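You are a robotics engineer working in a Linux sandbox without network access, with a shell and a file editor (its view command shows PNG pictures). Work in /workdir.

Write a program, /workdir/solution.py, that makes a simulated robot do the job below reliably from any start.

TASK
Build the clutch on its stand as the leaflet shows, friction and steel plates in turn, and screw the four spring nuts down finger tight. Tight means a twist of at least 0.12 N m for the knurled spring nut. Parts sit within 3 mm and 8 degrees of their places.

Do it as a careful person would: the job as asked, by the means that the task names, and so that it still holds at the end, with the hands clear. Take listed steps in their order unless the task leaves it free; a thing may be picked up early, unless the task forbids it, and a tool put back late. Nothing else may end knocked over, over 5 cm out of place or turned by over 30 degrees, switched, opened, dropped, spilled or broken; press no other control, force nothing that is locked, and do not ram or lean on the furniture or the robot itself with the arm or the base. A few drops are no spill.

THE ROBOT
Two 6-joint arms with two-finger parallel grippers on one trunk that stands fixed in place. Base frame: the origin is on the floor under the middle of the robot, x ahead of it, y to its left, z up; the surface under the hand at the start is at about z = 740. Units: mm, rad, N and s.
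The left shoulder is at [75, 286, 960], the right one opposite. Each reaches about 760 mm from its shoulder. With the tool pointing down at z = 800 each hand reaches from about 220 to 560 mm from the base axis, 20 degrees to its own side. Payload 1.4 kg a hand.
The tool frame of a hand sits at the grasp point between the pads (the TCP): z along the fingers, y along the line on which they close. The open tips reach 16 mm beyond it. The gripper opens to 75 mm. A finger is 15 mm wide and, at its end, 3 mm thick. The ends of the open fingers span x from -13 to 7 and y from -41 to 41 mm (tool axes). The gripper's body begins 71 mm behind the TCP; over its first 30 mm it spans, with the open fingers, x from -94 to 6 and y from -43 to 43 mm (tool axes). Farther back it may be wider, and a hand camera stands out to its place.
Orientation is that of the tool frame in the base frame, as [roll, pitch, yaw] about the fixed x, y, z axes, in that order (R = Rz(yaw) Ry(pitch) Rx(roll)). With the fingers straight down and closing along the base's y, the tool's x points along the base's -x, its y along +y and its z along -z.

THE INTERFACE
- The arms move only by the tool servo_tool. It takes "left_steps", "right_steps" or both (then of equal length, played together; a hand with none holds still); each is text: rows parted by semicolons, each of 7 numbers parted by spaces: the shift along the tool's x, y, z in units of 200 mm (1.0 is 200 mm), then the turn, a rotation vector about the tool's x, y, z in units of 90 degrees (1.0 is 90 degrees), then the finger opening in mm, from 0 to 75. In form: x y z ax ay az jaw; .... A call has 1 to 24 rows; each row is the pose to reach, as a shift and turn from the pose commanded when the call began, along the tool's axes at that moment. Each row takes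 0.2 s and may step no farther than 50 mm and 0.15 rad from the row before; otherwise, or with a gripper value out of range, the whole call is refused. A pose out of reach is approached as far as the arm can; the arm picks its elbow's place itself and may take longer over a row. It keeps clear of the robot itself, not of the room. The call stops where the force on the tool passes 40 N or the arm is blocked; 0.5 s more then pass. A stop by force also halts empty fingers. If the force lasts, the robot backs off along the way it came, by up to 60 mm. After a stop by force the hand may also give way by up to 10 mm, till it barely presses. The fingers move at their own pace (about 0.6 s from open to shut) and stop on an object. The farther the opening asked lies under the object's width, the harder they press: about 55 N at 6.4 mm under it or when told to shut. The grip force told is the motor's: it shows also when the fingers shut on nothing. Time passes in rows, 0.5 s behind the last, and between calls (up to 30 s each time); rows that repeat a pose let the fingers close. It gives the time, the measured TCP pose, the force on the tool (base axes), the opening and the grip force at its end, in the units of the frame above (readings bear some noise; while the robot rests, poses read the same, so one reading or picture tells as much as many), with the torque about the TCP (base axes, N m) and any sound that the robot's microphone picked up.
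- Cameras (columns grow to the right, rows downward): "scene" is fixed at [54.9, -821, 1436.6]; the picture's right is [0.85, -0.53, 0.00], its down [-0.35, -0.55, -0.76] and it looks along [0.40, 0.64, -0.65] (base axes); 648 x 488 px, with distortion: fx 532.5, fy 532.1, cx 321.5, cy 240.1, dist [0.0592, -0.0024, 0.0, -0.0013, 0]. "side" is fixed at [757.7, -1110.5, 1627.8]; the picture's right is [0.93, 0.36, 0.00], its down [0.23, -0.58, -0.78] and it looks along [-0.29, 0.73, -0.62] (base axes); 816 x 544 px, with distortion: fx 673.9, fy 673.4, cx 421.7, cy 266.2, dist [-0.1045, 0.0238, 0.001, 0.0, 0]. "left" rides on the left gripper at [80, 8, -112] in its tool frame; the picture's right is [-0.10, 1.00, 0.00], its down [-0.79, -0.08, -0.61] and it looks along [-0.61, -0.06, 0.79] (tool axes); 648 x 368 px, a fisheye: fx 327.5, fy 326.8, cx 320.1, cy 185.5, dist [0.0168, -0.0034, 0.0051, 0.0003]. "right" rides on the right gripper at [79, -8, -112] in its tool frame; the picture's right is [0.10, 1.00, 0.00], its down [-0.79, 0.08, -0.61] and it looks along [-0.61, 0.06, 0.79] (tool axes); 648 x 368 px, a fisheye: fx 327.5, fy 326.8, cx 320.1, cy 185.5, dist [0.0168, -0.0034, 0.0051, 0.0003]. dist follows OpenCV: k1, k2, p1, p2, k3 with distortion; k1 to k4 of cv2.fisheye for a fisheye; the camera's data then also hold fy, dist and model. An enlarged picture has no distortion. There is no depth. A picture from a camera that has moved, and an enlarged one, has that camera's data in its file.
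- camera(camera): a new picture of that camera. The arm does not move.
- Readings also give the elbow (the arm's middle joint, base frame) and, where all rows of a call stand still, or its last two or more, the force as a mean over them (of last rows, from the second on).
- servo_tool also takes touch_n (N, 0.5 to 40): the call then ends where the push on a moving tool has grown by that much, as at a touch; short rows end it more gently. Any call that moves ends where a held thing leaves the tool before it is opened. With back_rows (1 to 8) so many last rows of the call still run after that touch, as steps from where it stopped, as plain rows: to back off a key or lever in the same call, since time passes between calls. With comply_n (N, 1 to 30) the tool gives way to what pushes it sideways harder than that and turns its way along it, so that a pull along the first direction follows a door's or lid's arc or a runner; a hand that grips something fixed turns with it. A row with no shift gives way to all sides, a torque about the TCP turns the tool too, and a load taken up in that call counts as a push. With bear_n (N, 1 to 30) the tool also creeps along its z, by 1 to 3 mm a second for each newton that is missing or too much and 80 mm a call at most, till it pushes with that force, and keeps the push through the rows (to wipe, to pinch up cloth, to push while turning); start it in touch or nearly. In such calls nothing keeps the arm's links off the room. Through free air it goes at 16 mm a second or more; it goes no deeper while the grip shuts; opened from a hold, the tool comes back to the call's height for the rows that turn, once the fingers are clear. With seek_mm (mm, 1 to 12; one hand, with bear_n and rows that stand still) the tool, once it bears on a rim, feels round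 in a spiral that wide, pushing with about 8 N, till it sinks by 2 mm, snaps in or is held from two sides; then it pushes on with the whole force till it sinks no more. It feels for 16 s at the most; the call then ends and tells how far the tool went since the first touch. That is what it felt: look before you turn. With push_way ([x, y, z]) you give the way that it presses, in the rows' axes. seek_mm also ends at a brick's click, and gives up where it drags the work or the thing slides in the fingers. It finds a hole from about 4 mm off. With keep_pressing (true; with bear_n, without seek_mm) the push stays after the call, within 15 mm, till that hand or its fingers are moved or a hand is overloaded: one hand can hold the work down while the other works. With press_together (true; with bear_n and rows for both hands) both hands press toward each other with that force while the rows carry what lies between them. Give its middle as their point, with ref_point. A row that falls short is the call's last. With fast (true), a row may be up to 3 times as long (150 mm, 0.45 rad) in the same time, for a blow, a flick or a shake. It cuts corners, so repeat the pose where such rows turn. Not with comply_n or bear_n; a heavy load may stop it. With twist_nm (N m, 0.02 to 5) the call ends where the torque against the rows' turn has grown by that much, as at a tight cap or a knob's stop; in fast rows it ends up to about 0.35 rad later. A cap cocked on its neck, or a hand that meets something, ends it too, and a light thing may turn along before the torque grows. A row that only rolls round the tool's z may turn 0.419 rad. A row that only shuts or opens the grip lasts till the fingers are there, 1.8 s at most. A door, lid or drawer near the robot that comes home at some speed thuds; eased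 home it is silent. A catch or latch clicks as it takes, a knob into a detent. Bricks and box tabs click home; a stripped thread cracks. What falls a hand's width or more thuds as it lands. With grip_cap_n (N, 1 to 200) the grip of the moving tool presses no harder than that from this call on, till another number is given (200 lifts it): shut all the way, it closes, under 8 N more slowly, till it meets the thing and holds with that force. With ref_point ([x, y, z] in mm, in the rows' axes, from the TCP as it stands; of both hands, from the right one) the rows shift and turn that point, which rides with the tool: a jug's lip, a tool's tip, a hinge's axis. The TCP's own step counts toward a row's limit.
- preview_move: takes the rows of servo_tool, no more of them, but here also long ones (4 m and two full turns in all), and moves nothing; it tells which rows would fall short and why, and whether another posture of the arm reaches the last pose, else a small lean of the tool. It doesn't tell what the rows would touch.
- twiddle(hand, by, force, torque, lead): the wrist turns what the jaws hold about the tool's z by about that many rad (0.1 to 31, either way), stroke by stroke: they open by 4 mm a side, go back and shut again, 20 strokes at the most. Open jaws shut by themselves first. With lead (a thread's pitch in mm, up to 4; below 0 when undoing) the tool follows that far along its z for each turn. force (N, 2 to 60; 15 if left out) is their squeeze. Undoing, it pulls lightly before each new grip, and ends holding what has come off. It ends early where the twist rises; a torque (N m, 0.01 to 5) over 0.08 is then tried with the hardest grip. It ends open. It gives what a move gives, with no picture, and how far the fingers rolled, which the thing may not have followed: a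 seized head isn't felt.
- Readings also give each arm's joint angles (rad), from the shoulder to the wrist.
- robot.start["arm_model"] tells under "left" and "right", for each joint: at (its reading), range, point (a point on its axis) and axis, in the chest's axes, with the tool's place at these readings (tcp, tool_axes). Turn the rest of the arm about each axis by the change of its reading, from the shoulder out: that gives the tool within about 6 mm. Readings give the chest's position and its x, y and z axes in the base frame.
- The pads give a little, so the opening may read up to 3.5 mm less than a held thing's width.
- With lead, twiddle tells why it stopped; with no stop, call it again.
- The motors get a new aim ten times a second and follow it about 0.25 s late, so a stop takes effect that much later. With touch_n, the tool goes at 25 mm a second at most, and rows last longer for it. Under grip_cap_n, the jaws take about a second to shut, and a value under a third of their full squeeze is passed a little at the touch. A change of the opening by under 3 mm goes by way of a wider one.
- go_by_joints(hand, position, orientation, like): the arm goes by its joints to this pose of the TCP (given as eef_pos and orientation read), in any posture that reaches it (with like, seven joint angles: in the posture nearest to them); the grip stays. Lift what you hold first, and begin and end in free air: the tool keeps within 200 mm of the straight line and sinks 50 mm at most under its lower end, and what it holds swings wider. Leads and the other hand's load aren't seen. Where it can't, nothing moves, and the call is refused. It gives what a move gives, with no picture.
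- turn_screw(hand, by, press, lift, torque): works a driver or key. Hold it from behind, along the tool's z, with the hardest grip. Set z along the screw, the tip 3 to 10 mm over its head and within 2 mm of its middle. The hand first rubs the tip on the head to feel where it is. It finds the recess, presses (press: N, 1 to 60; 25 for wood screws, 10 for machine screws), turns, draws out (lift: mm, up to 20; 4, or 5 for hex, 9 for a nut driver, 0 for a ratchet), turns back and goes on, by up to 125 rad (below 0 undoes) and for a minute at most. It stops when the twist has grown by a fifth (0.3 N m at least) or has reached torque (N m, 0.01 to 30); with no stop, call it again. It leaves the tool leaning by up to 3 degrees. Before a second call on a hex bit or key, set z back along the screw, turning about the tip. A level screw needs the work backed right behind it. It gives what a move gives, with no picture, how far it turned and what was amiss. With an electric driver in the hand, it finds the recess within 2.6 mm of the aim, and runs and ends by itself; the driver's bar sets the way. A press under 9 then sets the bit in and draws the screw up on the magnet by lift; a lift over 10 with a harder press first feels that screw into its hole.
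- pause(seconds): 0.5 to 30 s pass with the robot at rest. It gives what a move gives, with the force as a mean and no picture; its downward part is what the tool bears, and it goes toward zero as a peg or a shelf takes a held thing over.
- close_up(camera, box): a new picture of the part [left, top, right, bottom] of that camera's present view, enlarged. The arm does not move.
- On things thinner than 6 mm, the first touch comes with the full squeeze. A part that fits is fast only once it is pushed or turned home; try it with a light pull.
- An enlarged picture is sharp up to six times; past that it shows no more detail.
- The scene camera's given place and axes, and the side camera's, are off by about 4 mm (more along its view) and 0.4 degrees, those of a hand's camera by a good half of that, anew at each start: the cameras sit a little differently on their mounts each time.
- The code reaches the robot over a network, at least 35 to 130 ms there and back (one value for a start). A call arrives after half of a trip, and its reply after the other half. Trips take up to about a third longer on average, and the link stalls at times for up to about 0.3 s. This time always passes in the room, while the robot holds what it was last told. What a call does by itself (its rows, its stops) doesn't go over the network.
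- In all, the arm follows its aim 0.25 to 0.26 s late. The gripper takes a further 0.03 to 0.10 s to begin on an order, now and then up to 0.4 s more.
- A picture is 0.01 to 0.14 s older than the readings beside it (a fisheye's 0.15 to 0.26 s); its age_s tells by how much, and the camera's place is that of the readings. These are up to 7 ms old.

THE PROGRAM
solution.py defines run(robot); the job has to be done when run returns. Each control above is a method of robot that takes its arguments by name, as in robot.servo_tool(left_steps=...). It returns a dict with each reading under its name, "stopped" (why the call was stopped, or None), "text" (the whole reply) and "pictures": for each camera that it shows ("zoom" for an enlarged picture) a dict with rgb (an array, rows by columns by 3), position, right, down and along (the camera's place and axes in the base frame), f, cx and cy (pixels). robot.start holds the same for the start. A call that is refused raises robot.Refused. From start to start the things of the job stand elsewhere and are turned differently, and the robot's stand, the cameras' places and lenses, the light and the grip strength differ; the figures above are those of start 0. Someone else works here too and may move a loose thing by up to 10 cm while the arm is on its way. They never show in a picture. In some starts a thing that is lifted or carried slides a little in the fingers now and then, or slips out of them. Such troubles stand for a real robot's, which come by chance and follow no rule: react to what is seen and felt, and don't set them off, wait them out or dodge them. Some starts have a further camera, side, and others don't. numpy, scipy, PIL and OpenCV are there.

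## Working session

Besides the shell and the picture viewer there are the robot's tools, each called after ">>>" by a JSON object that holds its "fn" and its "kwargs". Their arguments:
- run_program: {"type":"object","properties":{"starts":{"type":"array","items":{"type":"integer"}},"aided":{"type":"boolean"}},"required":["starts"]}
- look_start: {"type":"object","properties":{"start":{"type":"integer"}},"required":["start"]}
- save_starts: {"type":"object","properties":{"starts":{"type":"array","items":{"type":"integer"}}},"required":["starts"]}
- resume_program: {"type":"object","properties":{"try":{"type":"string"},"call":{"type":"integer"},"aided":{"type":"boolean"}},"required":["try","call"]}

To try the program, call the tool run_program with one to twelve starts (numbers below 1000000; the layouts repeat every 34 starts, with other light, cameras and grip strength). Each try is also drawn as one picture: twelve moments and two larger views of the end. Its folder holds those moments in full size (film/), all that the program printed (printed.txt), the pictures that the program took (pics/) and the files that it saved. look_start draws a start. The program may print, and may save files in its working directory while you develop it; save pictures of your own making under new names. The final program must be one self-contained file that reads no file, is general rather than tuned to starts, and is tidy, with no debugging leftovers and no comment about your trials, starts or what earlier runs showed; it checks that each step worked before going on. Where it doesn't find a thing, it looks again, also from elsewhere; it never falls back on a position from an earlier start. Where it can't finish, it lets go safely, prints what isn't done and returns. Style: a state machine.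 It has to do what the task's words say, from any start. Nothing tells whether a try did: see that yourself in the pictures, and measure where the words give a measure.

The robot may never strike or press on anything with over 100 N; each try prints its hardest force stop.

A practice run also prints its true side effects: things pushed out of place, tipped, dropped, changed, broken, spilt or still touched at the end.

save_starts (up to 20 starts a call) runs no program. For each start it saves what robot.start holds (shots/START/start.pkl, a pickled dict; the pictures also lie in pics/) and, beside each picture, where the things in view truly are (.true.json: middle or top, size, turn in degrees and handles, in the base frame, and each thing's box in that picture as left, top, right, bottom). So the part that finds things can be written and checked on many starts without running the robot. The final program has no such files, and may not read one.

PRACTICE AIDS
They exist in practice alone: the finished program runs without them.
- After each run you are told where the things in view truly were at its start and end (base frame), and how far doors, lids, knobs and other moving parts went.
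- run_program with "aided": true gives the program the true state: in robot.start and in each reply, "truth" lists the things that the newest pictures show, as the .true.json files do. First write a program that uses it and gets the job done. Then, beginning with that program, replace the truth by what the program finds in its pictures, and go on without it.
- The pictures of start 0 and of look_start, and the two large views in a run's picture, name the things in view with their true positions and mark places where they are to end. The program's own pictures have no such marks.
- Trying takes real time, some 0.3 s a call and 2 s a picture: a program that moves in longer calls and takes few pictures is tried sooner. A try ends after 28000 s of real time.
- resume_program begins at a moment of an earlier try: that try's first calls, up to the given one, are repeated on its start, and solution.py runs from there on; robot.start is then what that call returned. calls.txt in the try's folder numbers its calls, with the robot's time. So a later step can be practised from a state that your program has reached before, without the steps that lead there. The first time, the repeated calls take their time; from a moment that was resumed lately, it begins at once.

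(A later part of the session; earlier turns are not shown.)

```bash
cd /workdir; ls runs/039_start36 | tail; tail -5 runs/039_start36/calls.txt; tail -12 runs/039_start36/log.txt | cut -c1-250; cat runs/039_start36/printed.txt; echo ------; ./lg 039_start49 780 1359 | grep -v "stroke jaw 14\| mate " | cut -c1-190 | sed -n '1,200p' | awk 'NR<110 || NR>190'
```

```text
pics
printed.txt
s0000_PREPARE.pkl
s0028_SURVEY.pkl
s0045_CHOOSE.pkl
s0045_LOOK.pkl
s0047_CHOOSE.pkl
s0047_PICK.pkl
s0060_FIT.pkl
solution.py
58 96.7 s servo_tool
59 99.6 s servo_tool
60 99.7 s close_up
61 103.5 s servo_tool
62 105.8 s servo_tool
   known spring[-87.   8.  -6.] t0 y-5 m0.75; thrust_washer[-188.  113.   -8.] t0 y2 m0.74; steel_plate[-145. -360.   -7.] t0 y-0 m0.73; spring[-205.  -51.   -6.] t0 y0 m0.72; release_bearing[-249. -101.  -22.] t0 y5 m0.71; steel_plate[  13. -359.   
[45] t57 w153 #0 CHOOSE 
[45] t57 w153 #0 LOOK left bush[-138.  -94.   -7.] t0 y0 m0.66 r27 yaw -60 tilt 30 w24 TRUE [-137.   -93.   -16.1] y131 t0
   L47 look<advance m=0.40 n=103 [ 0.1 -1.7  1.2 -0.2 -0.1  0.5] 
   L47 found bush[-138.  -93.   -6.] t0 y-0 m0.71
[47] t78 w170 #0 CHOOSE 
[47] t78 w171 #0 PICK left bush[-138.  -93.   -6.] t0 y-0 m0.71 r27 yaw -60 tilt 30 w24 TRUE [-137.   -93.   -16.1] y131 t0
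   L50 part m=0.42 n=356 [-0.6 -0.2  1. ]
   L53 part m=0.38 n=336 [-0.6  0.1  0.1]
   sink left -0.6 [-0.3 -0.2  1.3]
   L60 hold [ 0.1  0.1 -0.1  0.2 -0.2  0. ] tilt 0.3 open 22.8 sq 52 TRUE [-137.   -92.    26.9] y131 t0
[60] t100 w236 #0 FIT 
------
 [811] stopped: stopped in row 14 (right hand): the torque grew by the amount asked; the commanded pose is now the measured one
 stroke jaw 0 stopped in row 14 (right hand): the torque grew by the amount asked; the commanded pose is now the measured one yaw 35 of 84..-6 [-0.7 0.7 -1.5] open 14.6 s
[813] t1450 w3461 #16 CHECK
 L815 see_site<check m=0.37 n=2789 [0.3 -1. 1.2 0. 0.1 -0. ]
 L815 placed m=0.52 n=212 [0.4 -0.1 0.6 0.2 -0.4 0.7]
[815] t1452 w3470 #17 LOOK right spring_nut[-221. -191. -11.] t0 y2 m0.66 r28 yaw -15 tilt 15 w16
 L817 look<advance m=0.39 n=152 [-0.9 0.9 0.4 -0. 0.4 0.2]
 L817 found spring_nut[-221. -192. -11.] t0 y-2 m0.69
[817] t1461 w3483 #17 PICK right spring_nut[-221. -192. -11.] t0 y-2 m0.69 r28 yaw -15 tilt 15 w16
 L820 part m=0.52 n=229 [1.1 -1.5 -1.3]
 L822 part m=0.48 n=260 [-0.6 -0.3 0.4]
 sink left 0.2 [-1.2 0.5 1.3]
 L828 hold [0.2 1. 0.5 0.8 -0.2 -0. ] tilt 0.5 open 14.4 sq 48
[828] t1480 w3513 #17 FIT
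 L831 hold [0.1 -0. -0.1 -0.1 0. -0. ] tilt 0.4 open 14.4 sq 48
 L832 see_site<fit m=0.39 n=2743 [0.4 0.7 1.5 -0.1 0. 0. ] held [15.2 -21.9 84.2]
 L837 line_up<enter m=0.35 n=2824 [-0.4 -0.9 0.3 0. 0. -0. ] held [17.1 -19.5 72.1]
 L839 line_up<enter m=0.36 n=2858 [0.3 0.4 0.2 0. -0. -0. ] held [17.3 -21. 74.1]
 L841 line_up<enter m=0.35 n=2880 [0.1 -0.3 -0. -0. -0. -0. ] held [17.4 -20. 76.4]
 lined up [16.8 -20.3 71.8] [0.6 0.3 4.6 -0.1 -0.4 0.1]
 sink left 0.5 [-3.6 -0.9 0.1]
 L845 enter<fit m=0.41 n=2136 [0.2 -1.2 -0.4 -0.2 0.4 -0. ] held [17.9 -20.3 65.9]
 let go at [17.9 -20.3 65.9] tilt 0 [0.1 1. -0.2]
[847] t1511 w3573 #17 CHECK
 L849 see_site<check m=0.37 n=2209 [0.5 -0.6 1.2 -0.2 0.4 -0. ]
 L849 placed m=0.54 n=262 [0.4 0.4 6.1 0.4 -0.4 -0. ]
[849] t1514 w3579 #17 SCREW
 L852 see_site<straddle m=0.42 n=2318 [0.5 -0.5 1.7 -0.4 0.4 0. ]
 L855 straddle<screw m=0.38 n=2456 [-0.7 0.7 0.1 -0. 0.1 0. ]
 [887] stopped: stopped in row 11 (right hand): the torque grew by the amount asked; the commanded pose is now the measured one
 stroke jaw 0 stopped in row 11 (right hand): the torque grew by the amount asked; the commanded pose is now the measured one yaw 45 of 83..-7 [0.3 0.8 4.2] open 14.8 sq 
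[889] t1626 w3821 #17 CHECK
 L891 see_site<check m=0.37 n=2211 [0.5 -0. 1.2 -0.3 0. 0.1]
 L891 placed m=0.54 n=201 [0.4 0.4 0.2 -0. -0. 0. ]
[891] t1628 w3826 #18 LOOK right spring_nut[129. 80. -21.] t0 y8 m0.58 r25 yaw -15 tilt 45 w16
 L893 look<advance m=0.48 n=85 [1.8 -2.3 2.5 0.2 0.2 -0.5]
 L893 found spring_nut[130. 78. -21.] t0 y5 m0.65
[893] t1633 w3832 #18 PICK right spring_nut[130. 78. -21.] t0 y5 m0.65 r24 yaw -15 tilt 45 w16
 L896 part m=0.26 n=256 [-3.6 2.5 2.1]
 L899 part m=0.26 n=242 [-0.4 0.2 -0.3]
 sink left -1.7 [-1.7 -0.4 2.1]
 L906 hold [0.3 -0.9 -0.7 -1. 0.5 0. ] tilt 0.9 open 14.7 sq 51
[906] t1656 w3852 #18 FIT
 L909 hold [0.4 0.1 -0.1 0.1 -0. 0. ] tilt 0.3 open 14.6 sq 51
 L910 see_site<fit m=0.38 n=1849 [-0.1 0.3 2. -0. 0.8 0. ] held [17. 14.5 85. ]
 L914 line_up<enter m=0.31 n=1719 [-0.4 0.4 -0.1 -0.2 -0.2 0. ] held [20.7 17.2 74.6]
 lined up [19.9 17.3 71.8] [0.8 -0.2 2.8 0.1 -0.1 -0.2]
 sink left 1.8 [-1. -0.1 0.8]
 L919 enter<fit m=0.34 n=2101 [0. -0.4 0. 0.1 -0.1 0. ] held [22. 17. 68.1]
 let go at [22. 17. 68.1] tilt 0 [-1. -0.9 0.3]
[921] t1680 w3893 #18 CHECK
 L923 see_site<check m=0.41 n=2158 [-0.2 1.2 0.9 -0.1 0.5 0. ]
 L923 placed m=0.48 n=228 [0.7 0.2 1. 1.5 -5.2 -0. ]
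[923] t1683 w3897 #18 SCREW
 L926 see_site<straddle m=0.39 n=2030 [0.3 1.3 1.8 -0.2 0.4 0. ]
 L929 straddle<screw m=0.36 n=2089 [0.2 -1.5 0.2 0. 0. -0. ]
 stroke jaw 0 None yaw -3 of 87..-3 [-0.9 -0.1 4.9] open 14.7 sq 56 tz 0.00 [-4.2 -0.5 1.4]
 stroke jaw 0 None yaw -3 of 87..-3 [-0.4 -0.1 3.7] open 14.7 sq 56 tz 0.06 [-2.9 -0.9 1.3]
 stroke jaw 0 None yaw -3 of 87..-3 [-0.8 0.1 1.4] open 14.6 sq 55 tz 0.04 [-2.1 -1.3 0.6]
 stroke jaw 0 None yaw -3 of 87..-3 [-0.7 -0.6 4.1] open 14.6 sq 56 tz 0.01 [-2.1 -1.1 1.4]
 stroke jaw 0 None yaw -3 of 87..-3 [-0.8 -0.4 3. ] open 14.4 sq 56 tz 0.00 [-2.5 -0.5 -0.3]
 stroke jaw 0 None yaw -3 of 87..-3 [-1.4 0. 3.5] open 14.4 sq 56 tz 0.01 [-4.4 -1.3 2.7]
[950] t1766 w4074 #18 CHECK
 L952 see_site<check m=0.36 n=2243 [0.8 1.3 1.5 0. 0.4 -0.1]
 L952 placed m=0.47 n=226 [0.7 0.2 1. 1.6 -5.4 0. ]
[952] t1768 w4077 #18 SCREW
 L955 see_site<straddle m=0.37 n=2035 [0.7 0.9 1.7 0.1 -0. -0.1]
 L958 straddle<screw m=0.36 n=2067 [-0.2 0.1 0.2 0. -0. 0. ]
 stroke jaw 0 None yaw -3 of 87..-3 [0.6 -0.5 4.1] open 14.7 sq 56 tz 0.02 [-3.8 -0.9 0.8]
 stroke jaw 0 None yaw -3 of 87..-3 [1. -0.6 3.5] open 14.7 sq 56 tz 0.00 [-2.3 -0.9 0. ]
 stroke jaw 0 None yaw -3 of 87..-3 [0.5 -0.4 4.2] open 14.7 sq 56 tz 0.06 [-2.2 -1.8 0.1]
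 stroke jaw 0 None yaw -3 of 87..-3 [1. -0.6 3.5] open 14.7 sq 56 tz 0.01 [-1.9 -2.2 -0.2]
 stroke jaw 0 None yaw -3 of 87..-3 [1. -0.4 4.2] open 14.7 sq 56 tz 0.00 [-1.1 -1.5 -0.7]
 stroke jaw 0 None yaw -3 of 87..-3 [0.4 -0.7 3.3] open 14.7 sq 56 tz 0.00 [-2. -0.7 0.6]
[978] t1850 w4250 #18 CHECK
 L980 see_site<check m=0.35 n=2209 [0.8 0.9 1.4 -0.1 0.4 -0. ]
 L980 placed m=0.47 n=222 [0.9 0. 1.5 1.5 -5.3 -0.1]
[980] t1851 w4253 #18 SCREW
 L983 see_site<straddle m=0.33 n=2015 [0.6 0.7 1.8 -0.2 0.2 -0. ]
 L985 straddle<screw m=0.35 n=2060 [-0. -0.9 0.4 0. -0. -0. ]
 stroke jaw 0 None yaw -3 of 87..-3 [-0.4 -0.4 3.7] open 14.4 sq 56 tz 0.02 [0.5 0.1 1.5]
 stroke jaw 0 None yaw -3 of 87..-3 [-0. 0.4 3.1] open 14.4 sq 56 tz 0.02 [-2.6 -1. 0.7]
 stroke jaw 0 None yaw -3 of 87..-3 [-1.1 0.3 2.2] open 14.4 sq 56 tz 0.06 [-3.5 -0.6 0.9]
 stroke jaw 0 None yaw -3 of 87..-3 [-0.4 0.4 2.3] open 14.4 sq 56 tz 0.02 [-2.7 -0.5 1.3]
 stroke jaw 0 None yaw -3 of 87..-3 [0. 0.1 3.3] open 14.4 sq 56 tz 0.02 [-2.1 -1.3 0.8]
 stroke jaw 0 None yaw -3 of 87..-3 [-0.3 0.3 3.4] open 14.3 sq 56 tz 0.03 [-2.5 -0.7 0.7]
[1007] t1935 w4522 #18 CHECK
 L1009 see_site<check m=0.36 n=2247 [0.8 0.6 1.5 -0.1 0.3 0. ]
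 L1009 placed m=0.43 n=224 [0.3 0. 1.3 0.4 -1.1 -0. ]
[1009] t1936 w4526 #18 SCREW
 L1012 see_site<straddle m=0.37 n=1993 [0.9 1. 1.9 0.1 0.1 -0.1]
 L1014 straddle<screw m=0.35 n=2067 [-0.3 0.4 -0.1 0. -0. 0. ]
 stroke jaw 0 None yaw -3 of 87..-3 [-0.3 -0.9 1.9] open 14.4 sq 56 tz 0.04 [-2.3 -0.9 0.5]
 stroke jaw 0 None yaw -3 of 87..-3 [1.2 -1. 4.9] open 14.4 sq 56 tz 0.03 [-3.3 -1.4 0.9]
 stroke jaw 0 None yaw -3 of 87..-3 [0.6 -0.6 2.5] open 14.5 sq 56 tz 0.03 [-2.4 -0.6 -0.2]
 stroke jaw 0 None yaw -3 of 87..-3 [0.2 -0.9 2.9] open 14.5 sq 56 tz 0.03 [-4.2 -1.4 2.1]
 stroke jaw 0 None yaw -3 of 87..-3 [1.4 -1. 4. ] open 14.5 sq 56 tz 0.00 [-3.5 -0.7 1.3]
 stroke jaw 0 None yaw -3 of 87..-3 [0.9 -1. 3.3] open 14.5 sq 56 tz -0.02 [-2.3 -1.6 0.6]
[1036] t2020 w4708 #18 CHECK
 L1038 see_site<check m=0.35 n=2227 [1.1 1.2 1.5 0.1 0.1 0. ]
 L1038 placed m=0.46 n=229 [0.6 0.2 0.9 1. -5.1 0. ]
[1038] t2021 w4711 #18 SCREW
 L1041 see_site<straddle m=0.38 n=2031 [1.5 0.6 1.8 0.1 -0.2 -0. ]
 L1044 straddle<screw m=0.36 n=2057 [-0.1 -0.5 0.1 0.1 -0. -0. ]
 stroke jaw 0 None yaw -3 of 87..-3 [-0.2 0.2 3.5] open 14.9 sq 56 tz -0.03 [-2.3 0.1 1.2]
 stroke jaw 0 None yaw -3 of 87..-3 [-0.3 0.5 1.6] open 14.7 sq 56 tz 0.03 [-2.9 -1.4 1.8]
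 stroke jaw 0 None yaw -3 of 87..-3 [0.1 -0. 3.5] open 14.7 sq 55 tz 0.00 [-3.8 -1.3 1.2]
 stroke jaw 0 None yaw -3 of 87..-3 [-0.8 0.2 2.3] open 14.7 sq 56 tz 0.02 [-3.6 -0.9 0.3]
 stroke jaw 0 None yaw -3 of 87..-3 [-1.1 0.4 3.1] open 14.7 sq 56 tz 0.02 [-3. -0.4 1.4]
 stroke jaw 0 None yaw -11 of 79..-11 [-0.5 -0.5 2.8] open 14.2 sq 57 tz 0.03 [-3.3 -1. 1.4]
 stroke jaw 0 None yaw -11 of 79..-11 [0.2 -0.2 1.4] open 14.1 sq 56 tz -0.04 [-1.9 -0.9 0.4]
 stroke jaw 0 None yaw -10 of 79..-11 [-0.6 -0.1 1. ] open 14.1 sq 56 tz 0.00 [-2.6 -1.6 0.1]
 stroke jaw 0 None yaw -11 of 79..-11 [0.1 -0.4 2.1] open 14.1 sq 56 tz 0.05 [-2.7 -0.3 0.2]
 stroke jaw 0 None yaw -11 of 79..-11 [0.7 -0.5 3. ] open 14.1 sq 56 tz 0.04 [-2.6 -0.4 1.4]
[1266] t2703 w6403 #18 CHECK
 L1268 see_site<check m=0.34 n=2227 [2.7 1.6 1.5 -0. 0.1 -0.1]
 L1268 placed m=0.43 n=244 [0.4 0.1 1.2 0.5 -1.5 0. ]
[1268] t2705 w6407 #18 SCREW
 L1271 see_site<straddle m=0.38 n=2234 [2.6 1.6 1.9 -0.1 0.2 -0. ]
```

```bash
cd /workdir; cat /sys/fs/cgroup/memory.events /sys/fs/cgroup/memory.peak /sys/fs/cgroup/memory.max 2>/dev/null; dmesg 2>/dev/null | tail -3; free -m; cat exp/L.py; cat > /tmp/sh.py <<'EOF'
import sys,cv2,numpy as np
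run=sys.argv[1]; out=sys.argv[2]; ns=sys.argv[3:]
ims=[]
for n in ns:
    r=run
    if ':' in n: r,n=n.split(':')
    im=cv2.imread('/workdir/runs/%s/L%04d.jpg'%(r,int(n))); h,w=im.shape[:2]; s=500/max(h,w)
    im=cv2.resize(im,None,fx=s,fy=s,interpolation=cv2.INTER_AREA); c=np.zeros((500,500,3),np.uint8); c[:im.shape[0],:im.shape[1]]=im
    cv2.putText(c,r[-2:]+':'+n,(5,20),0,0.7,(0,255,255),2); ims.append(c)
k=3 if len(ims)!=4 else 2
while len(ims)%k: ims.append(np.zeros((500,500,3),np.uint8))
cv2.imwrite('/workdir/v/%s.png'%out,np.vstack([np.hstack(ims[i:i+k]) for i in range(0,len(ims),k)]))
EOF
cp /tmp/sh.py sh.py; python3 sh.py 039_start49 a 822 899 906 919 923 849
```

```text
               total        used        free      shared  buff/cache   available
Mem:            3987         376        3213          13         640        3610
Swap:              0           0           0
"""dev: load a saved look"""
exec(open('/workdir/lib.py').read())
KINDS={k.name:k for k in (BUSH,BASKET,WASHER,HUB,FRICTION_PLATE,STEEL_PLATE,PRESSURE_PLATE,BEARING,SPRING,NUT,PIN)}
def load_look(run,n):
    f='/workdir/runs/%s/L%04d'%(run,n); d=pickle.load(open(f+'.pk','rb')); d['rgb']=cv2.imread(f+'.jpg')[...,::-1]
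    v=View(d,d['eye'],[(sh,d['tool']@T) for sh,T in fingers(d['opening'])+alone(PALM)]+[(TRUNK,d['frame'])])
    room=Room(); room.leaflet=d['leaflet']; room.trunk=d['frame']
    room.built=[Part(KINDS[k],T) for k,T in d['built']]; room.loose=[Part(KINDS[k],T,m) for k,T,m in d['loose']]
    held=d['held'] and Part(KINDS[d['held'][0]],d['tool']@d['held'][1])
    return v,room,held,d
def looks(run,who=''):
    out=[]
    for f in sorted(glob.glob('/workdir/runs/%s/L*.pk'%run)):
        if who in pickle.load(open(f,'rb'))['who']: out.append(int(f[-7:-3]))
    return out
```

View /workdir/v/a.png

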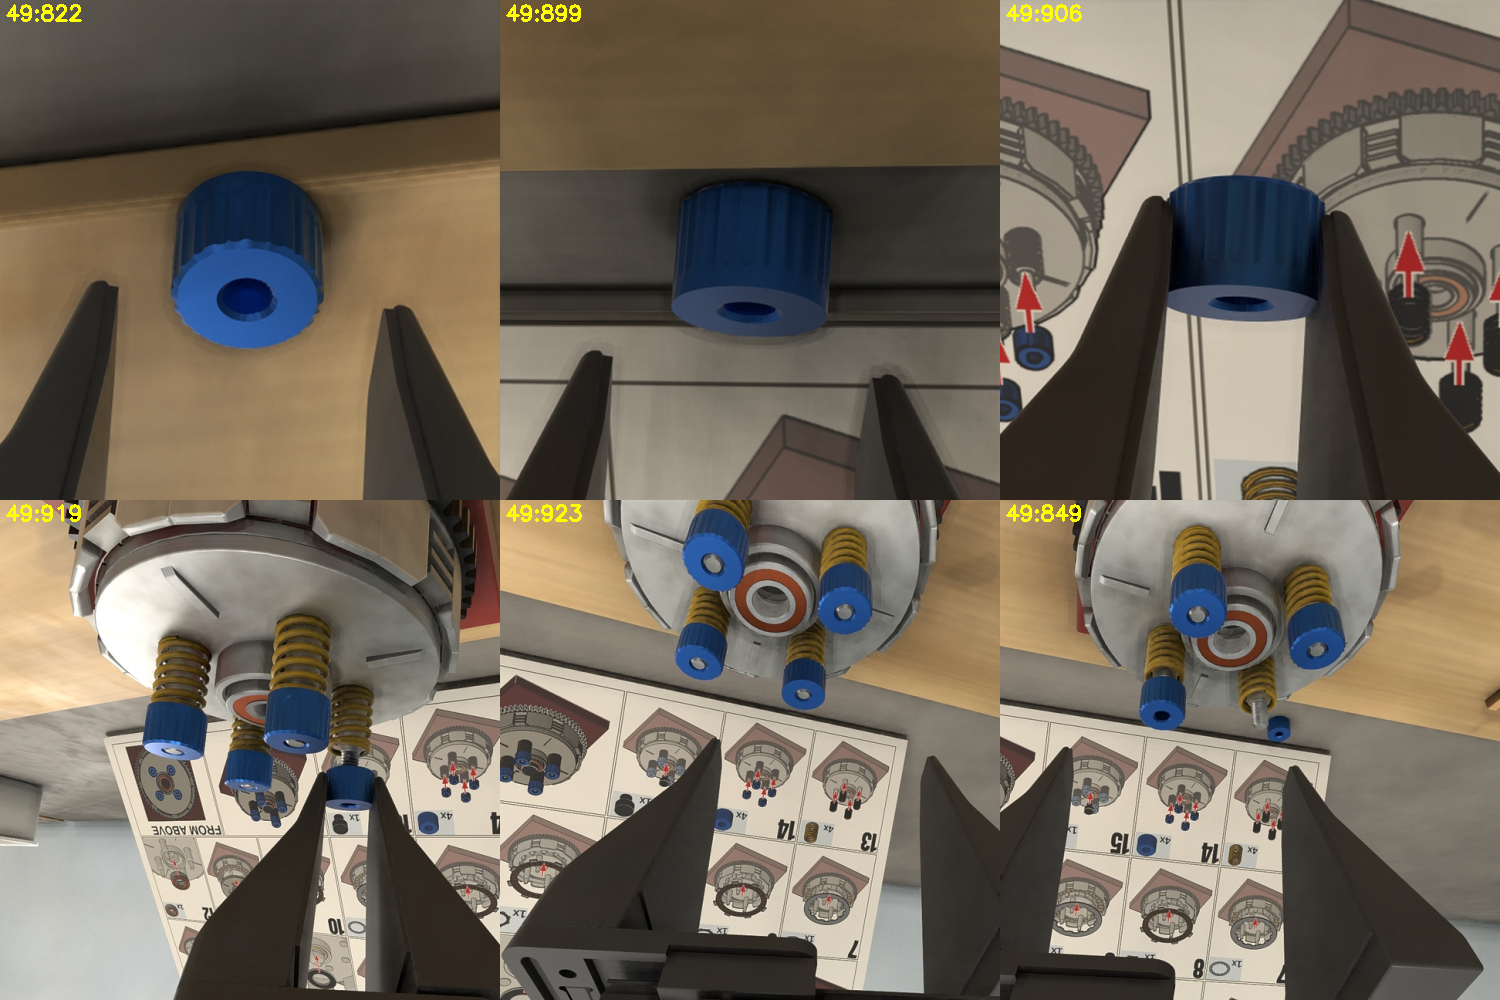

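```bash
cd /workdir; ./lg 039_start34 600 640 | grep -v "stroke jaw 14\| mate " | cut -c1-210; echo ...; ./lg 039_start34 780 1060 | grep -v "stroke jaw\| mate \|line_up<" | cut -c1-190 | head -120
```

```text
 [606] stopped: stopped in row 14 (right hand): the torque grew by the amount asked; the commanded pose is now the measured one
 stroke jaw 0 stopped in row 14 (right hand): the torque grew by the amount asked; the commanded pose is now the measured one yaw 53 of 101..11 [0.1 -0.2 -0.5] open 14.8 
[608] t1012 w2317 #15 CHECK
 L610 see_site<check m=0.26 n=2493 [-1.5 0.3 2.1 0.1 0.2 0. ]
 L610 placed m=0.45 n=201 [0.9 0.1 0.8 0.8 -0.2 -0. ]
[610] t1013 w2326 #16 LOOK right spring_nut[-246. -133. -20.] t0 y4 m0.70 r26 yaw 82 tilt 30 w16
 L612 look<advance m=0.44 n=195 [-1.8 2.2 -4.9 0. -0.7 0.2]
 L612 found spring_nut[-246. -133. -20.] t0 y0 m0.68
[612] t1023 w2346 #16 PICK right spring_nut[-246. -133. -20.] t0 y0 m0.68 r23 yaw 90 tilt 15 w16
 L615 part m=0.38 n=253 [0.5 -1.5 2.6]
 L617 part m=0.42 n=260 [-0.3 0.2 1.1]
 sink left 6.2 [-6. -1.5 38.4]
 [622] stopped: stopped in row 1 (right hand): the force on the tool passed its limit at 41 N (the readings are from after the stop); the commanded pose is now the measur
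Pick: stopped in row 1 (right hand): the force on the tool passed its limit at 41 N (the readings are from after the stop); the commanded pose is now the measured one
[622] t1043 w2394 #16 RECOVER
 [623] stopped: stopped in row 3 (right hand): the held thing left the tool; the commanded pose is now the measured one
Recover: stopped in row 3 (right hand): the held thing left the tool; the commanded pose is now the measured one
[623] t1044 w2397 #16 RECOVER
[624] t1047 w2408 #16 LOOK right spring_nut[-246. -133. -20.] t0 y0 m0.68 r25 yaw 60 tilt 15 w16
 L626 look<advance m=0.35 n=192 [-1.6 0.2 -0.9 -0.1 0.8 -0.2]
 L626 found spring_nut[-235. -132. -21.] t0 y0 m0.68
[626] t1055 w2426 #16 PICK right spring_nut[-235. -132. -21.] t0 y0 m0.68 r22 yaw -0 tilt 0 w16
 L629 part m=0.38 n=247 [-0.4 0.3 -0.3]
 L631 part m=0.33 n=244 [0.3 -0.9 0.9]
 sink left 0.3 [0.7 0.7 1.2]
 L637 hold [-0. 0.3 -1. -0.2 0.5 -0. ] tilt 0.2 open 14.6 sq 50
[637] t1077 w2460 #16 FIT
 L640 hold [-0. -0. 0. 0. 0.2 0. ] tilt 0.5 open 14.6 sq 50
...
 [791] stopped: stopped in row 5 (right hand): the torque grew by the amount asked; the commanded pose is now the measured one
[793] t1433 w3515 #17 CHECK
 L795 see_site<check m=0.32 n=2011 [-0.7 0.6 2.3 -0.2 1. -0. ]
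 L795 placed m=0.43 n=211 [0.7 0.2 1.1 1.2 -2.1 -0.1]
[795] t1436 w3522 #18 LOOK right spring_nut[-240. 207. -18.] t90 y-5 m0.60 r14 yaw 175 tilt 15 w16 stage
 L798 look<advance m=0.65 n=50 [-3.6 -0. 0.4 0. -0. 0.5]
 L798 found spring_nut[-240. 204. -17.] t90 y-2 m0.61
[798] t1446 w3537 #18 PICK right spring_nut[-240. 204. -17.] t90 y-2 m0.61 r14 yaw 178 tilt 15 w16 stage
 L801 part m=0.23 n=266 [-0.5 0. 2.2]
 L803 part m=0.21 n=263 [1.2 -0.3 1.2]
 sink left -1.3 [0. -1.1 1.9]
 L810 hold [-0.1 -0.6 -0. 0. -0.6 0.6] tilt 89.2 open 14.8 sq 50
[810] t1467 w3565 #18 STAGE
 let go at [-176.8 202.2 -3.8] tilt 90 [-0.9 -1.4 0.1]
[818] t1486 w3602 #18 LOOK right spring_nut[-180. 197. -4.] t90 y-124 m0.61 r19 yaw 56 tilt 45 w16 stage
 L820 look<advance m=0.53 n=138 [-1.1 3.4 0.6 0.1 -0.7 0. ]
 L820 found spring_nut[-178. 195. -8.] t90 y55 m0.45
[820] t1490 w3610 #18 PICK right spring_nut[-178. 195. -8.] t90 y55 m0.45 r19 yaw 55 tilt 45 w16 stage
 L823 part m=0.30 n=244 [0. -1.4 5. ]
 L825 part m=0.30 n=244 [-1.1 -0.2 0. ]
 sink left -1.2 [-0.9 -1.6 0.4]
 L831 hold [0.5 -0.3 -0. 0.1 -0.1 0.2] tilt 89.2 open 14.6 sq 48
[831] t1510 w3638 #18 STAGE
 let go at [-179.3 197.3 2.2] tilt 164 [-1.3 -1.1 1.4]
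[839] t1529 w3675 #18 LOOK right spring_nut[-178. 196. -10.] t0 y-30 m0.45 r28 yaw 30 tilt 15 w16
 L841 look<advance m=0.46 n=79 [1.2 0. -0.4 0. -0.8 -0.4]
 L841 found spring_nut[-173. 198. -7.] t28 y-141 m0.51
[841] t1532 w3682 #18 PICK right spring_nut[-173. 198. -7.] t28 y-141 m0.51 r18 yaw 39 tilt 15 w16 stage
 L844 part m=0.13 n=252 [0.8 1.9 0.2]
Pick: the spring nut is not where it was
[844] t1537 w3689 #18 RECOVER
[845] t1540 w3694 #18 LOOK left spring_nut[-173. 198. -7.] t28 y-141 m0.51 r20 yaw 39 tilt 15 w16 stage
 L848 look<advance m=0.60 n=74 [-0.2 4.5 -1.2 -0. -0.6 -0.4]
 L848 found spring_nut[-174. 193. -10.] t0 y-0 m0.57
[848] t1549 w3704 #18 PICK left spring_nut[-174. 193. -10.] t0 y-0 m0.57 r27 yaw -45 tilt 45 w16
 L851 part m=0.34 n=249 [-0.5 -2.5 3.7]
 L853 part m=0.37 n=189 [-0.6 -0.5 -0.6]
 L855 part m=0.31 n=242 [0.1 0.1 0.4]
 sink left -0.8 [-0.4 0.9 -0.4]
 [861] stopped: stopped in row 8 (left hand): the held thing left the tool; the commanded pose is now the measured one
Pick: stopped in row 8 (left hand): the held thing left the tool; the commanded pose is now the measured one
[861] t1573 w3734 #18 RECOVER
 let go at [-173.1 191.6 30.1] tilt 0 [0.3 0.2 -0.1]
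[864] t1577 w3738 #18 SURVEY
[866] t1580 w3745 #18 LOOK left spring_nut[-176. 194. -6.] t22 y105 m0.75 r20 yaw -75 tilt 15 w16 stage
 L868 look<advance m=0.62 n=69 [-1.2 -1.9 -2. 0.1 -0. -0.4]
 L868 found spring_nut[-176. 196. -7.] t29 y98 m0.55
[868] t1584 w3752 #18 PICK left spring_nut[-176. 196. -7.] t29 y98 m0.55 r20 yaw -82 tilt 15 w16 stage
 L871 part m=0.17 n=244 [1.1 -1.5 -1.2]
Pick: the spring nut is not where it was
[871] t1588 w3759 #18 RECOVER
[872] t1591 w3762 #18 LOOK right spring_nut[-176. 196. -7.] t29 y98 m0.55 r20 yaw 98 tilt 15 w16 stage
 L875 look<advance m=0.45 n=122 [-0.6 1.9 0.4 0.1 0.1 0. ]
 L875 found spring_nut[-175. 197. -7.] t29 y-86 m0.52
[875] t1601 w3771 #18 PICK right spring_nut[-175. 197. -7.] t29 y-86 m0.52 r20 yaw 94 tilt 15 w16 stage
 L878 part m=0.12 n=251 [-1.9 2.4 0.3]
Pick: the spring nut is not where it was
[878] t1605 w3776 #18 RECOVER
[879] t1608 w3778 #18 LOOK right spring_nut[-175. 197. -7.] t29 y-86 m0.52 r18 yaw 94 tilt 15 w16 stage
 L881 look<advance m=0.47 n=120 [-1.6 1.9 0.4 0. 0.1 0.3]
 L881 found spring_nut[-175. 197. -7.] t28 y-89 m0.53
[881] t1610 w3782 #18 PICK right spring_nut[-175. 197. -7.] t28 y-89 m0.53 r18 yaw 91 tilt 30 w16 stage
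 L884 part m=0.13 n=249 [0.3 -1.8 0.7]
Pick: the spring nut is not where it was
[884] t1615 w3786 #18 RECOVER
[885] t1618 w3790 #18 LOOK left spring_nut[-175. 197. -7.] t28 y-89 m0.53 r18 yaw -89 tilt 15 w16 stage
 L888 look<advance m=0.66 n=86 [-1.2 -2.2 -2.3 0.1 -0. -0.2]
 L888 found spring_nut[-176. 197. -7.] t27 y90 m0.55
[888] t1629 w3800 #18 PICK left spring_nut[-176. 197. -7.] t27 y90 m0.55 r18 yaw -90 tilt 15 w16 stage
 L891 part m=0.16 n=251 [-0.1 -1.8 0.1]
Pick: the spring nut is not where it was
[891] t1635 w3805 #18 RECOVER
[892] t1638 w3809 #18 LOOK left spring_nut[-176. 197. -7.] t27 y90 m0.55 r16 yaw 62 tilt 0 w16 stage
 L895 look<advance m=0.69 n=78 [-0.9 5.2 -0.6 0. -0. -0.5]
 L895 found spring_nut[-176. 193. -11.] t0 y0 m0.56
[895] t1647 w3816 #18 PICK left spring_nut[-176. 193. -11.] t0 y0 m0.56 r24 yaw 45 tilt 45 w16
 L898 part m=0.31 n=251 [-0.8 -0.5 3. ]
 L900 part m=0.30 n=180 [0.3 0.7 -0.7]
 sink left -0.7 [-0.1 1.6 1. ]
 L906 hold [-1.2 1.6 0.7 -1.6 2.5 0. ] tilt 2.3 open 14.8 sq 48
[906] t1664 w3833 #18 FIT
 L910 hold [0.2 -0.4 -0.1 -0.1 0.2 -0. ] tilt 0.6 open 14.8 sq 48
 L911 see_site<fit m=0.38 n=1661 [-0.3 -0.2 2.3 -0.6 0.1 -0. ] held [15.7 -19.7 81.8]
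 lined up [17.2 -20.4 71.8] [0.9 -1.3 4.3 -0.3 -0.2 -0.1]
 sink left 2.1 [-1.9 0.3 0.2]
 L933 enter<fit m=0.30 n=1809 [-0. 0.1 -0.8 0.1 0. -0. ] held [18.2 -21. 77.7]
 lined up [17.4 -21.7 71.8] [-0.4 -0.4 1.2 -0.2 -0.1 -0.1]
 sink left 1.9 [-0.7 1.2 1.1]
 L946 enter<fit m=0.34 n=1791 [0.2 -0.4 -1. 0.3 -0.1 0. ] held [18.3 -23.8 74.7]
 lined up [17. -19.1 71.8] [0.7 -1.4 4.4 -0.1 -0.3 -0.2]
 sink left 2.1 [-0.7 0.8 1.5]
 L966 enter<fit m=0.30 n=1808 [0.1 0.5 -0.9 0.1 0. -0. ] held [18.1 -21.5 76.2]
 lined up [18.5 -20.2 71.8] [-0.1 -0.4 3.1 -0.2 -0.2 -0.2]
 sink left -0.4 [-0.2 0. 0.6]
 L981 enter<fit m=0.29 n=1778 [-0.2 0.9 -1.4 0.1 -0. -0. ] held [20.6 -22.3 80.1]
 lined up [15.9 -20.6 71.8] [0.4 -0.6 1.3 -0.2 -0.2 -0.2]
 sink left 2.2 [0. -0.2 2.3]
 L990 enter<fit m=0.30 n=1839 [0.2 0.1 -0.8 0.2 -0.1 -0. ] held [17.2 -20.8 72.4]
 lined up [17.6 -22.8 71.8] [0.6 -0.6 3.5 -0.4 -0.4 0.1]
 sink left 1.6 [-0.2 -0.8 1.4]
 L999 enter<fit m=0.29 n=1803 [0. 0.7 -1.5 -0. 0. 0. ] held [19.6 -25.1 75. ]
 lined up [16.8 -18. 71.8] [0.1 -0.6 3.4 -0.1 -0.2 0. ]
 sink left 2.7 [0.4 -1.4 0.7]
 L1008 enter<fit m=0.33 n=1855 [0.6 -0.1 -0.5 0.3 -0.2 0. ] held [17.4 -18.7 72.6]
Fit: the spring nut does not go in
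[1009] t1826 w4115 #18 RECOVER
[1011] t1829 w4118 #18 STAGE
 let go at [-72.5 -121.7 -12.2] tilt 1 [0.7 -0.3 0.7]
[1021] t1849 w4144 #18 LOOK left spring_nut[-73. -122. -10.] t0 y-101 m0.56 r27 yaw -60 tilt 45 w16
 L1023 look<advance m=0.48 n=400 [-3.1 -0.9 3.2 -0.7 0.1 -0.4]
 L1023 found spring_nut[-70. -118. -9.] t0 y-0 m0.62
[1023] t1851 w4147 #18 PICK left spring_nut[-70. -118. -9.] t0 y-0 m0.62 r27 yaw -60 tilt 45 w16
 L1026 part m=0.34 n=254 [1.8 -1.8 -0.7]
 L1029 part m=0.35 n=243 [0.2 0.1 -0.2]
 sink left 0.8 [-1.6 1.9 1.4]
 L1036 hold [0.2 -0.5 0.5 -0. 0.1 -0. ] tilt 0.2 open 14.7 sq 49
[1036] t1873 w4166 #18 FIT
 L1039 hold [0.3 -0.3 -0.1 0. 0. -0. ] tilt 0.2 open 14.7 sq 49
 L1040 see_site<fit m=0.38 n=1666 [-0.5 -0.6 2.8 -0.5 0.1 0.1] held [17.2 -20. 82.9]
 lined up [17.3 -20.2 71.8] [1. -0.3 5.6 -0.2 -0.2 -0. ]
```

```bash
cd /workdir; ./lg 039_start35 1090 1300 | grep -v "stroke jaw\| mate \|line_up<" | cut -c1-190 | head -70; echo; ./lg 039_start63 1120 1181 | grep -v "stroke jaw\| mate " | cut -c1-190; grep -o "lifter_pin\[[^;]*" runs/039_start63/log.txt | uniq | head -20
```

```text
 [1105] stopped: stopped in row 4 (right hand): the torque grew by the amount asked; the commanded pose is now the measured one
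[1107] t1948 w4767 #17 CHECK
 L1109 see_site<check m=0.35 n=2938 [-0.2 1.9 1. -0.1 0.4 -0.1]
 L1109 placed m=0.46 n=199 [0.4 0.3 -0.1 0.5 -0.2 0.4]
[1109] t1950 w4772 #18 LOOK right spring_nut[-253. 228. -16.] t20 y173 m0.73 r20 yaw -7 tilt 30 w16 stage
 L1111 look<advance m=0.44 n=163 [6.3 15.1 5.8 0.5 0.1 -1.4]
 L1111 found spring_nut[-254. 226. -20.] t0 y3 m0.58
[1111] t1956 w4777 #18 PICK right spring_nut[-254. 226. -20.] t0 y3 m0.58 r27 yaw 60 tilt 45 w16
 L1114 part m=0.20 n=259 [-9.4 -6.5 -0.6]
Pick: the spring nut is not where it was
[1114] t1963 w4783 #18 RECOVER
[1115] t1966 w4785 #18 LOOK right spring_nut[-254. 226. -20.] t0 y3 m0.58 r26 yaw 90 tilt 45 w16
 L1117 look<advance m=0.54 n=165 [-3.3 0.1 -2.5 -0.1 -1.2 -0.2]
 L1117 found spring_nut[-255. 239. -20.] t0 y3 m0.58
[1117] t1969 w4790 #18 PICK right spring_nut[-255. 239. -20.] t0 y3 m0.58 r27 yaw 90 tilt 30 w16
 L1120 part m=0.31 n=263 [-0.2 -6. 8.1]
 L1123 part m=0.29 n=263 [0. -1. -0.1]
 L1126 part m=0.27 n=261 [-0.2 0.4 -0.1]
 sink left 0.9 [0.5 -0.7 0.6]
 L1132 hold [-1.5 0.6 -1.1 0. -0.4 -0. ] tilt 0.1 open 14.9 sq 50
[1132] t1994 w4811 #18 FIT
[1132] t1994 w4811 #18 STAGE
 let go at [-178.9 227.2 -11.9] tilt 1 [-0.2 -0.7 0.2]
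[1141] t2013 w4833 #18 LOOK right spring_nut[-179. 227. -10.] t0 y-34 m0.58 r27 yaw 60 tilt 45 w16
 L1143 look<advance m=0.27 n=452 [-2.8 1.1 2.8 0.9 0.2 -0.2]
 L1143 found spring_nut[-175. 228. -11.] t0 y-0 m0.64
[1143] t2015 w4837 #18 PICK right spring_nut[-175. 228. -11.] t0 y-0 m0.64 r27 yaw 60 tilt 45 w16
 L1146 part m=0.31 n=251 [0.1 -2.2 2.2]
 L1149 part m=0.31 n=179 [-0.9 1.8 -1. ]
 sink left 0.9 [0.3 0.6 0.8]
 L1156 hold [0.6 -0.3 0.7 -2.7 1.8 0. ] tilt 3.8 open 14.9 sq 46
[1156] t2038 w4856 #18 FIT
 L1159 hold [0.2 0.2 -0. 0.2 0.2 0. ] tilt 0.3 open 14.9 sq 47
 L1160 see_site<fit m=0.35 n=1594 [-1.5 2. 1.2 0.5 0.3 -0. ] held [18.9 15. 84.3]
 lined up [20.1 17.2 71.8] [1.6 0.5 7.3 0.3 -0.7 -0. ]
 sink left 1.2 [-1.4 -0.7 2. ]
 L1178 enter<fit m=0.30 n=1805 [-0.4 -0.4 0.6 0.2 0. -0. ] held [23.2 19. 72.1]
 lined up [21.3 16.8 71.8] [0.7 0.1 6.3 0.2 -0.2 0. ]
 sink left 1.4 [-0.8 -1.3 2.1]
 L1189 enter<fit m=0.29 n=1723 [-0.7 0.1 -0.6 0.1 -0.1 -0. ] held [25.1 17.2 80.1]
 lined up [18.8 17.5 71.8] [1.1 0.1 2.5 0.2 -0.6 -0.1]
 sink left 1.1 [-2.7 -1. 0.6]
 L1197 enter<fit m=0.30 n=1865 [-0.5 0.3 0.6 0. -0. -0. ] held [21. 17.2 70.7]
 lined up [20.4 18.4 71.8] [0.8 0. 3.5 0.1 -0.3 0. ]
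 sink left 0.5 [-1.1 0.6 -0.1]
 L1207 enter<fit m=0.29 n=1842 [-0.3 0.9 -0.2 -0. -0.1 0. ] held [21.8 17.6 72. ]
 lined up [19.8 15.9 71.8] [-0. 0.4 3.2 0. -0.2 -0. ]
 sink left 1.3 [-1. -1.6 1.7]
 L1222 enter<fit m=0.31 n=1820 [0.7 0.2 2.5 0.2 -0. -0. ] held [21.3 16.5 72.4]
 lined up [22.4 16.6 71.8] [0.9 0.2 7.4 0.3 -0.1 0.1]
 sink left 1.5 [-2.7 -0.9 0. ]
 L1231 enter<fit m=0.32 n=1730 [-0.5 -0.3 0.6 0.2 0. 0. ] held [26.6 19.3 78.3]
 lined up [17.8 17.7 71.8] [0.3 0.6 4.6 0.2 -0.3 -0. ]
 sink left 1.7 [-0.6 -0.3 2.5]
 L1240 enter<fit m=0.30 n=1852 [-0.4 -0.5 0.6 0. -0. -0. ] held [21.9 17.5 69.7]
Fit: the spring nut does not go in
[1241] t2180 w5113 #18 RECOVER
[1243] t2183 w5116 #18 STAGE
 let go at [-72. 105.8 -14.6] tilt 1 [-0.7 -0.8 0.7]
[1253] t2204 w5142 #18 LOOK right spring_nut[-72. 106. -10.] t0 y-23 m0.64 r27 yaw 45 tilt 45 w16
 L1255 look<advance m=0.44 n=478 [-2.9 3.6 1. 0.6 0.3 0.1]
 L1255 found spring_nut[-69. 102. -11.] t0 y-2 m0.62
[1255] t2207 w5147 #18 PICK right spring_nut[-69. 102. -11.] t0 y-2 m0.62 r27 yaw 45 tilt 45 w16
 L1258 part m=0.30 n=250 [-0.7 -1.3 1.8]
 L1261 part m=0.29 n=180 [-0.7 0.4 -0.3]
 L1263 part m=0.33 n=177 [0.4 -0.1 0. ]
 sink left -1.1 [-2.2 -2.2 0.6]
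 L1270 hold [0.9 1.4 -1. -0. -0.2 0. ] tilt 0.4 open 14.7 sq 50
[1270] t2232 w5173 #18 FIT
 L1273 hold [4.1 2.3 -1. -0.3 -0.1 -0. ] tilt 0.4 open 14.7 sq 49

 [1134] stopped: stopped in row 3 (right hand): the torque grew by the amount asked; the commanded pose is now the measured one
[1136] t2076 w4964 #18 CHECK
 L1138 see_site<check m=0.31 n=2562 [-0.7 0.9 1.3 -0.2 -0. 0. ]
 L1138 placed m=0.56 n=216 [0.3 -0.1 0. 0.1 -0. -0.1]
[1138] t2079 w4968 #19 LOOK right lifter_pin[-252. -164. -16.] t180 y-32 m0.43 r14 yaw 75 tilt 45 w18 stage TRUE [-252. -163. -25.1] y-93 t180
 L1140 look<advance m=0.52 n=187 [-1.3 2.8 -3.5 -0. -1.3 0. ]
 L1140 found lifter_pin[-254. -167. -17.] t0 y-3 m0.57
[1140] t2083 w4973 #19 PICK right lifter_pin[-254. -167. -17.] t0 y-3 m0.57 r27 yaw 45 tilt 30 w18 TRUE [-252. -163. -25.1] y-93 t180
 L1143 part m=0.14 n=169 [-0.7 0.1 -2.8]
Pick: the lifter pin is not where it was
[1143] t2088 w4977 #19 RECOVER
[1144] t2091 w4979 #19 LOOK right lifter_pin[-254. -167. -17.] t0 y-3 m0.57 r26 yaw 75 tilt 30 w18 TRUE [-252. -163. -25.1] y-93 t180
 L1146 look<advance m=0.49 n=191 [-1. 3.1 -3.6 -0.1 -0.8 -0. ]
 L1146 found lifter_pin[-255. -168. -17.] t0 y3 m0.56
[1146] t2094 w4982 #19 PICK right lifter_pin[-255. -168. -17.] t0 y3 m0.56 r26 yaw 75 tilt 30 w18 TRUE [-252. -163. -25.1] y-93 t180
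 L1149 part m=0.13 n=169 [0.4 -0.7 -2.9]
Pick: the lifter pin is not where it was
[1149] t2099 w4987 #19 RECOVER
[1150] t2102 w4989 #19 LOOK right lifter_pin[-255. -168. -17.] t0 y3 m0.56 r26 yaw -45 tilt 30 w18 TRUE [-252. -163. -25.1] y-93 t180
 L1152 look<advance m=0.50 n=144 [0.8 0.6 -5.9 0. -1.1 0.1]
 L1152 found lifter_pin[-257. -162. -17.] t0 y-3 m0.59
[1152] t2107 w4994 #19 PICK right lifter_pin[-257. -162. -17.] t0 y-3 m0.59 r26 yaw -45 tilt 30 w18 TRUE [-252. -163. -25.1] y-93 t180
 L1155 part m=0.31 n=171 [2.3 -0.4 -2.9]
 L1157 part m=0.36 n=174 [-0.1 -0.4 0.1]
 sink left -1.3 [-2. -1. 6.3]
 L1164 hold [-0.5 -0.5 -0.2 -0.2 0.9 -0. ] tilt 1.3 open 16.4 sq 42 TRUE [-254. -163. 16.9] y-94 t179
[1164] t2125 w5011 #19 FIT
 L1167 hold [0.8 -1.4 -0.2 -2.5 -1. -0. ] tilt 2.6 open 16.4 sq 42 TRUE [-3. -3. 88.8] y-4 t179
 L1168 see_site<fit m=0.39 n=2377 [-0.9 1.8 2.1 0.1 -0. -0. ] held [-1.4 -4.5 77.9] TRUE [-3. -3. 88.8] y-4 t179
 L1171 line_up<enter m=0.36 n=2312 [0.3 -0.8 -0. -0. 0. -0. ] held [-0.1 0.1 59.4] TRUE [-2. 0. 69.8] y-4 t177
 lined up [-0.8 -0.7 55.2] [0.6 0.7 4.2 0.2 -0.4 -0. ]
 sink left -2.4 [-1.9 -0.4 -0.5]
 lower left [1.7 1.4 1.6] [2.5 0.8 -0.1]
 L1175 enter<fit m=0.35 n=2365 [-0.2 0.2 -0. 0.1 0. -0. ] held [1.3 0.7 48.5] TRUE [-1. 1. 58.9] y-4 t177
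 let go at [1.3 0.7 48.5] tilt 0 [2.2 0.5 -1. ]
[1177] t2146 w5037 #19 CHECK
 L1179 see_site<check m=0.37 n=2498 [0.8 0.3 3.1 0.5 -0.3 -0. ]
 L1179 placed m=0.42 n=134 [0.4 1.6 0.4 0.4 -0.2 -0.1] TRUE [-1. 1. 55.9] y-4 t180
[1179] t2149 w5041 #20 FINISH
The clutch is built and its four nuts are tight.
END built 20 calls 1181 t 2155 wall 5045 cpu 210
lifter_pin[-253. -162.  -16.] t180 y87 m0.50
lifter_pin[-253. -161.  -19.] t76 y-123 m0.56
lifter_pin[-252. -164.  -16.] t180 y-32 m0.43
lifter_pin[-252. -164.  -16.] t180 y-32 m0.43 r14 yaw 75 tilt 45 w18 stage TRUE [-252.  -163.   -25.1] y-93 t180
lifter_pin[-254. -167.  -17.] t0 y-3 m0.57
lifter_pin[-254. -167.  -17.] t0 y-3 m0.57 r27 yaw 45 tilt 30 w18 TRUE [-252.  -163.   -25.1] y-93 t180
lifter_pin[-254. -167.  -17.] t0 y-3 m0.57 r26 yaw 75 tilt 30 w18 TRUE [-252.  -163.   -25.1] y-93 t180
lifter_pin[-255. -168.  -17.] t0 y3 m0.56
lifter_pin[-255. -168.  -17.] t0 y3 m0.56 r26 yaw 75 tilt 30 w18 TRUE [-252.  -163.   -25.1] y-93 t180
lifter_pin[-255. -168.  -17.] t0 y3 m0.56 r26 yaw -45 tilt 30 w18 TRUE [-252.  -163.   -25.1] y-93 t180
lifter_pin[-257. -162.  -17.] t0 y-3 m0.59
lifter_pin[-257. -162.  -17.] t0 y-3 m0.59 r26 yaw -45 tilt 30 w18 TRUE [-252.  -163.   -25.1] y-93 t180
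```

```bash
cd /workdir; python3 sh.py 039_start34 a 803 841 844 906 933 981 039_start35:1156 039_start35:1178 039_start35:1189; python3 sh.py 039_start63 b 1140 1143 1155 1157 1164 1179
```

```text
(no output)
```

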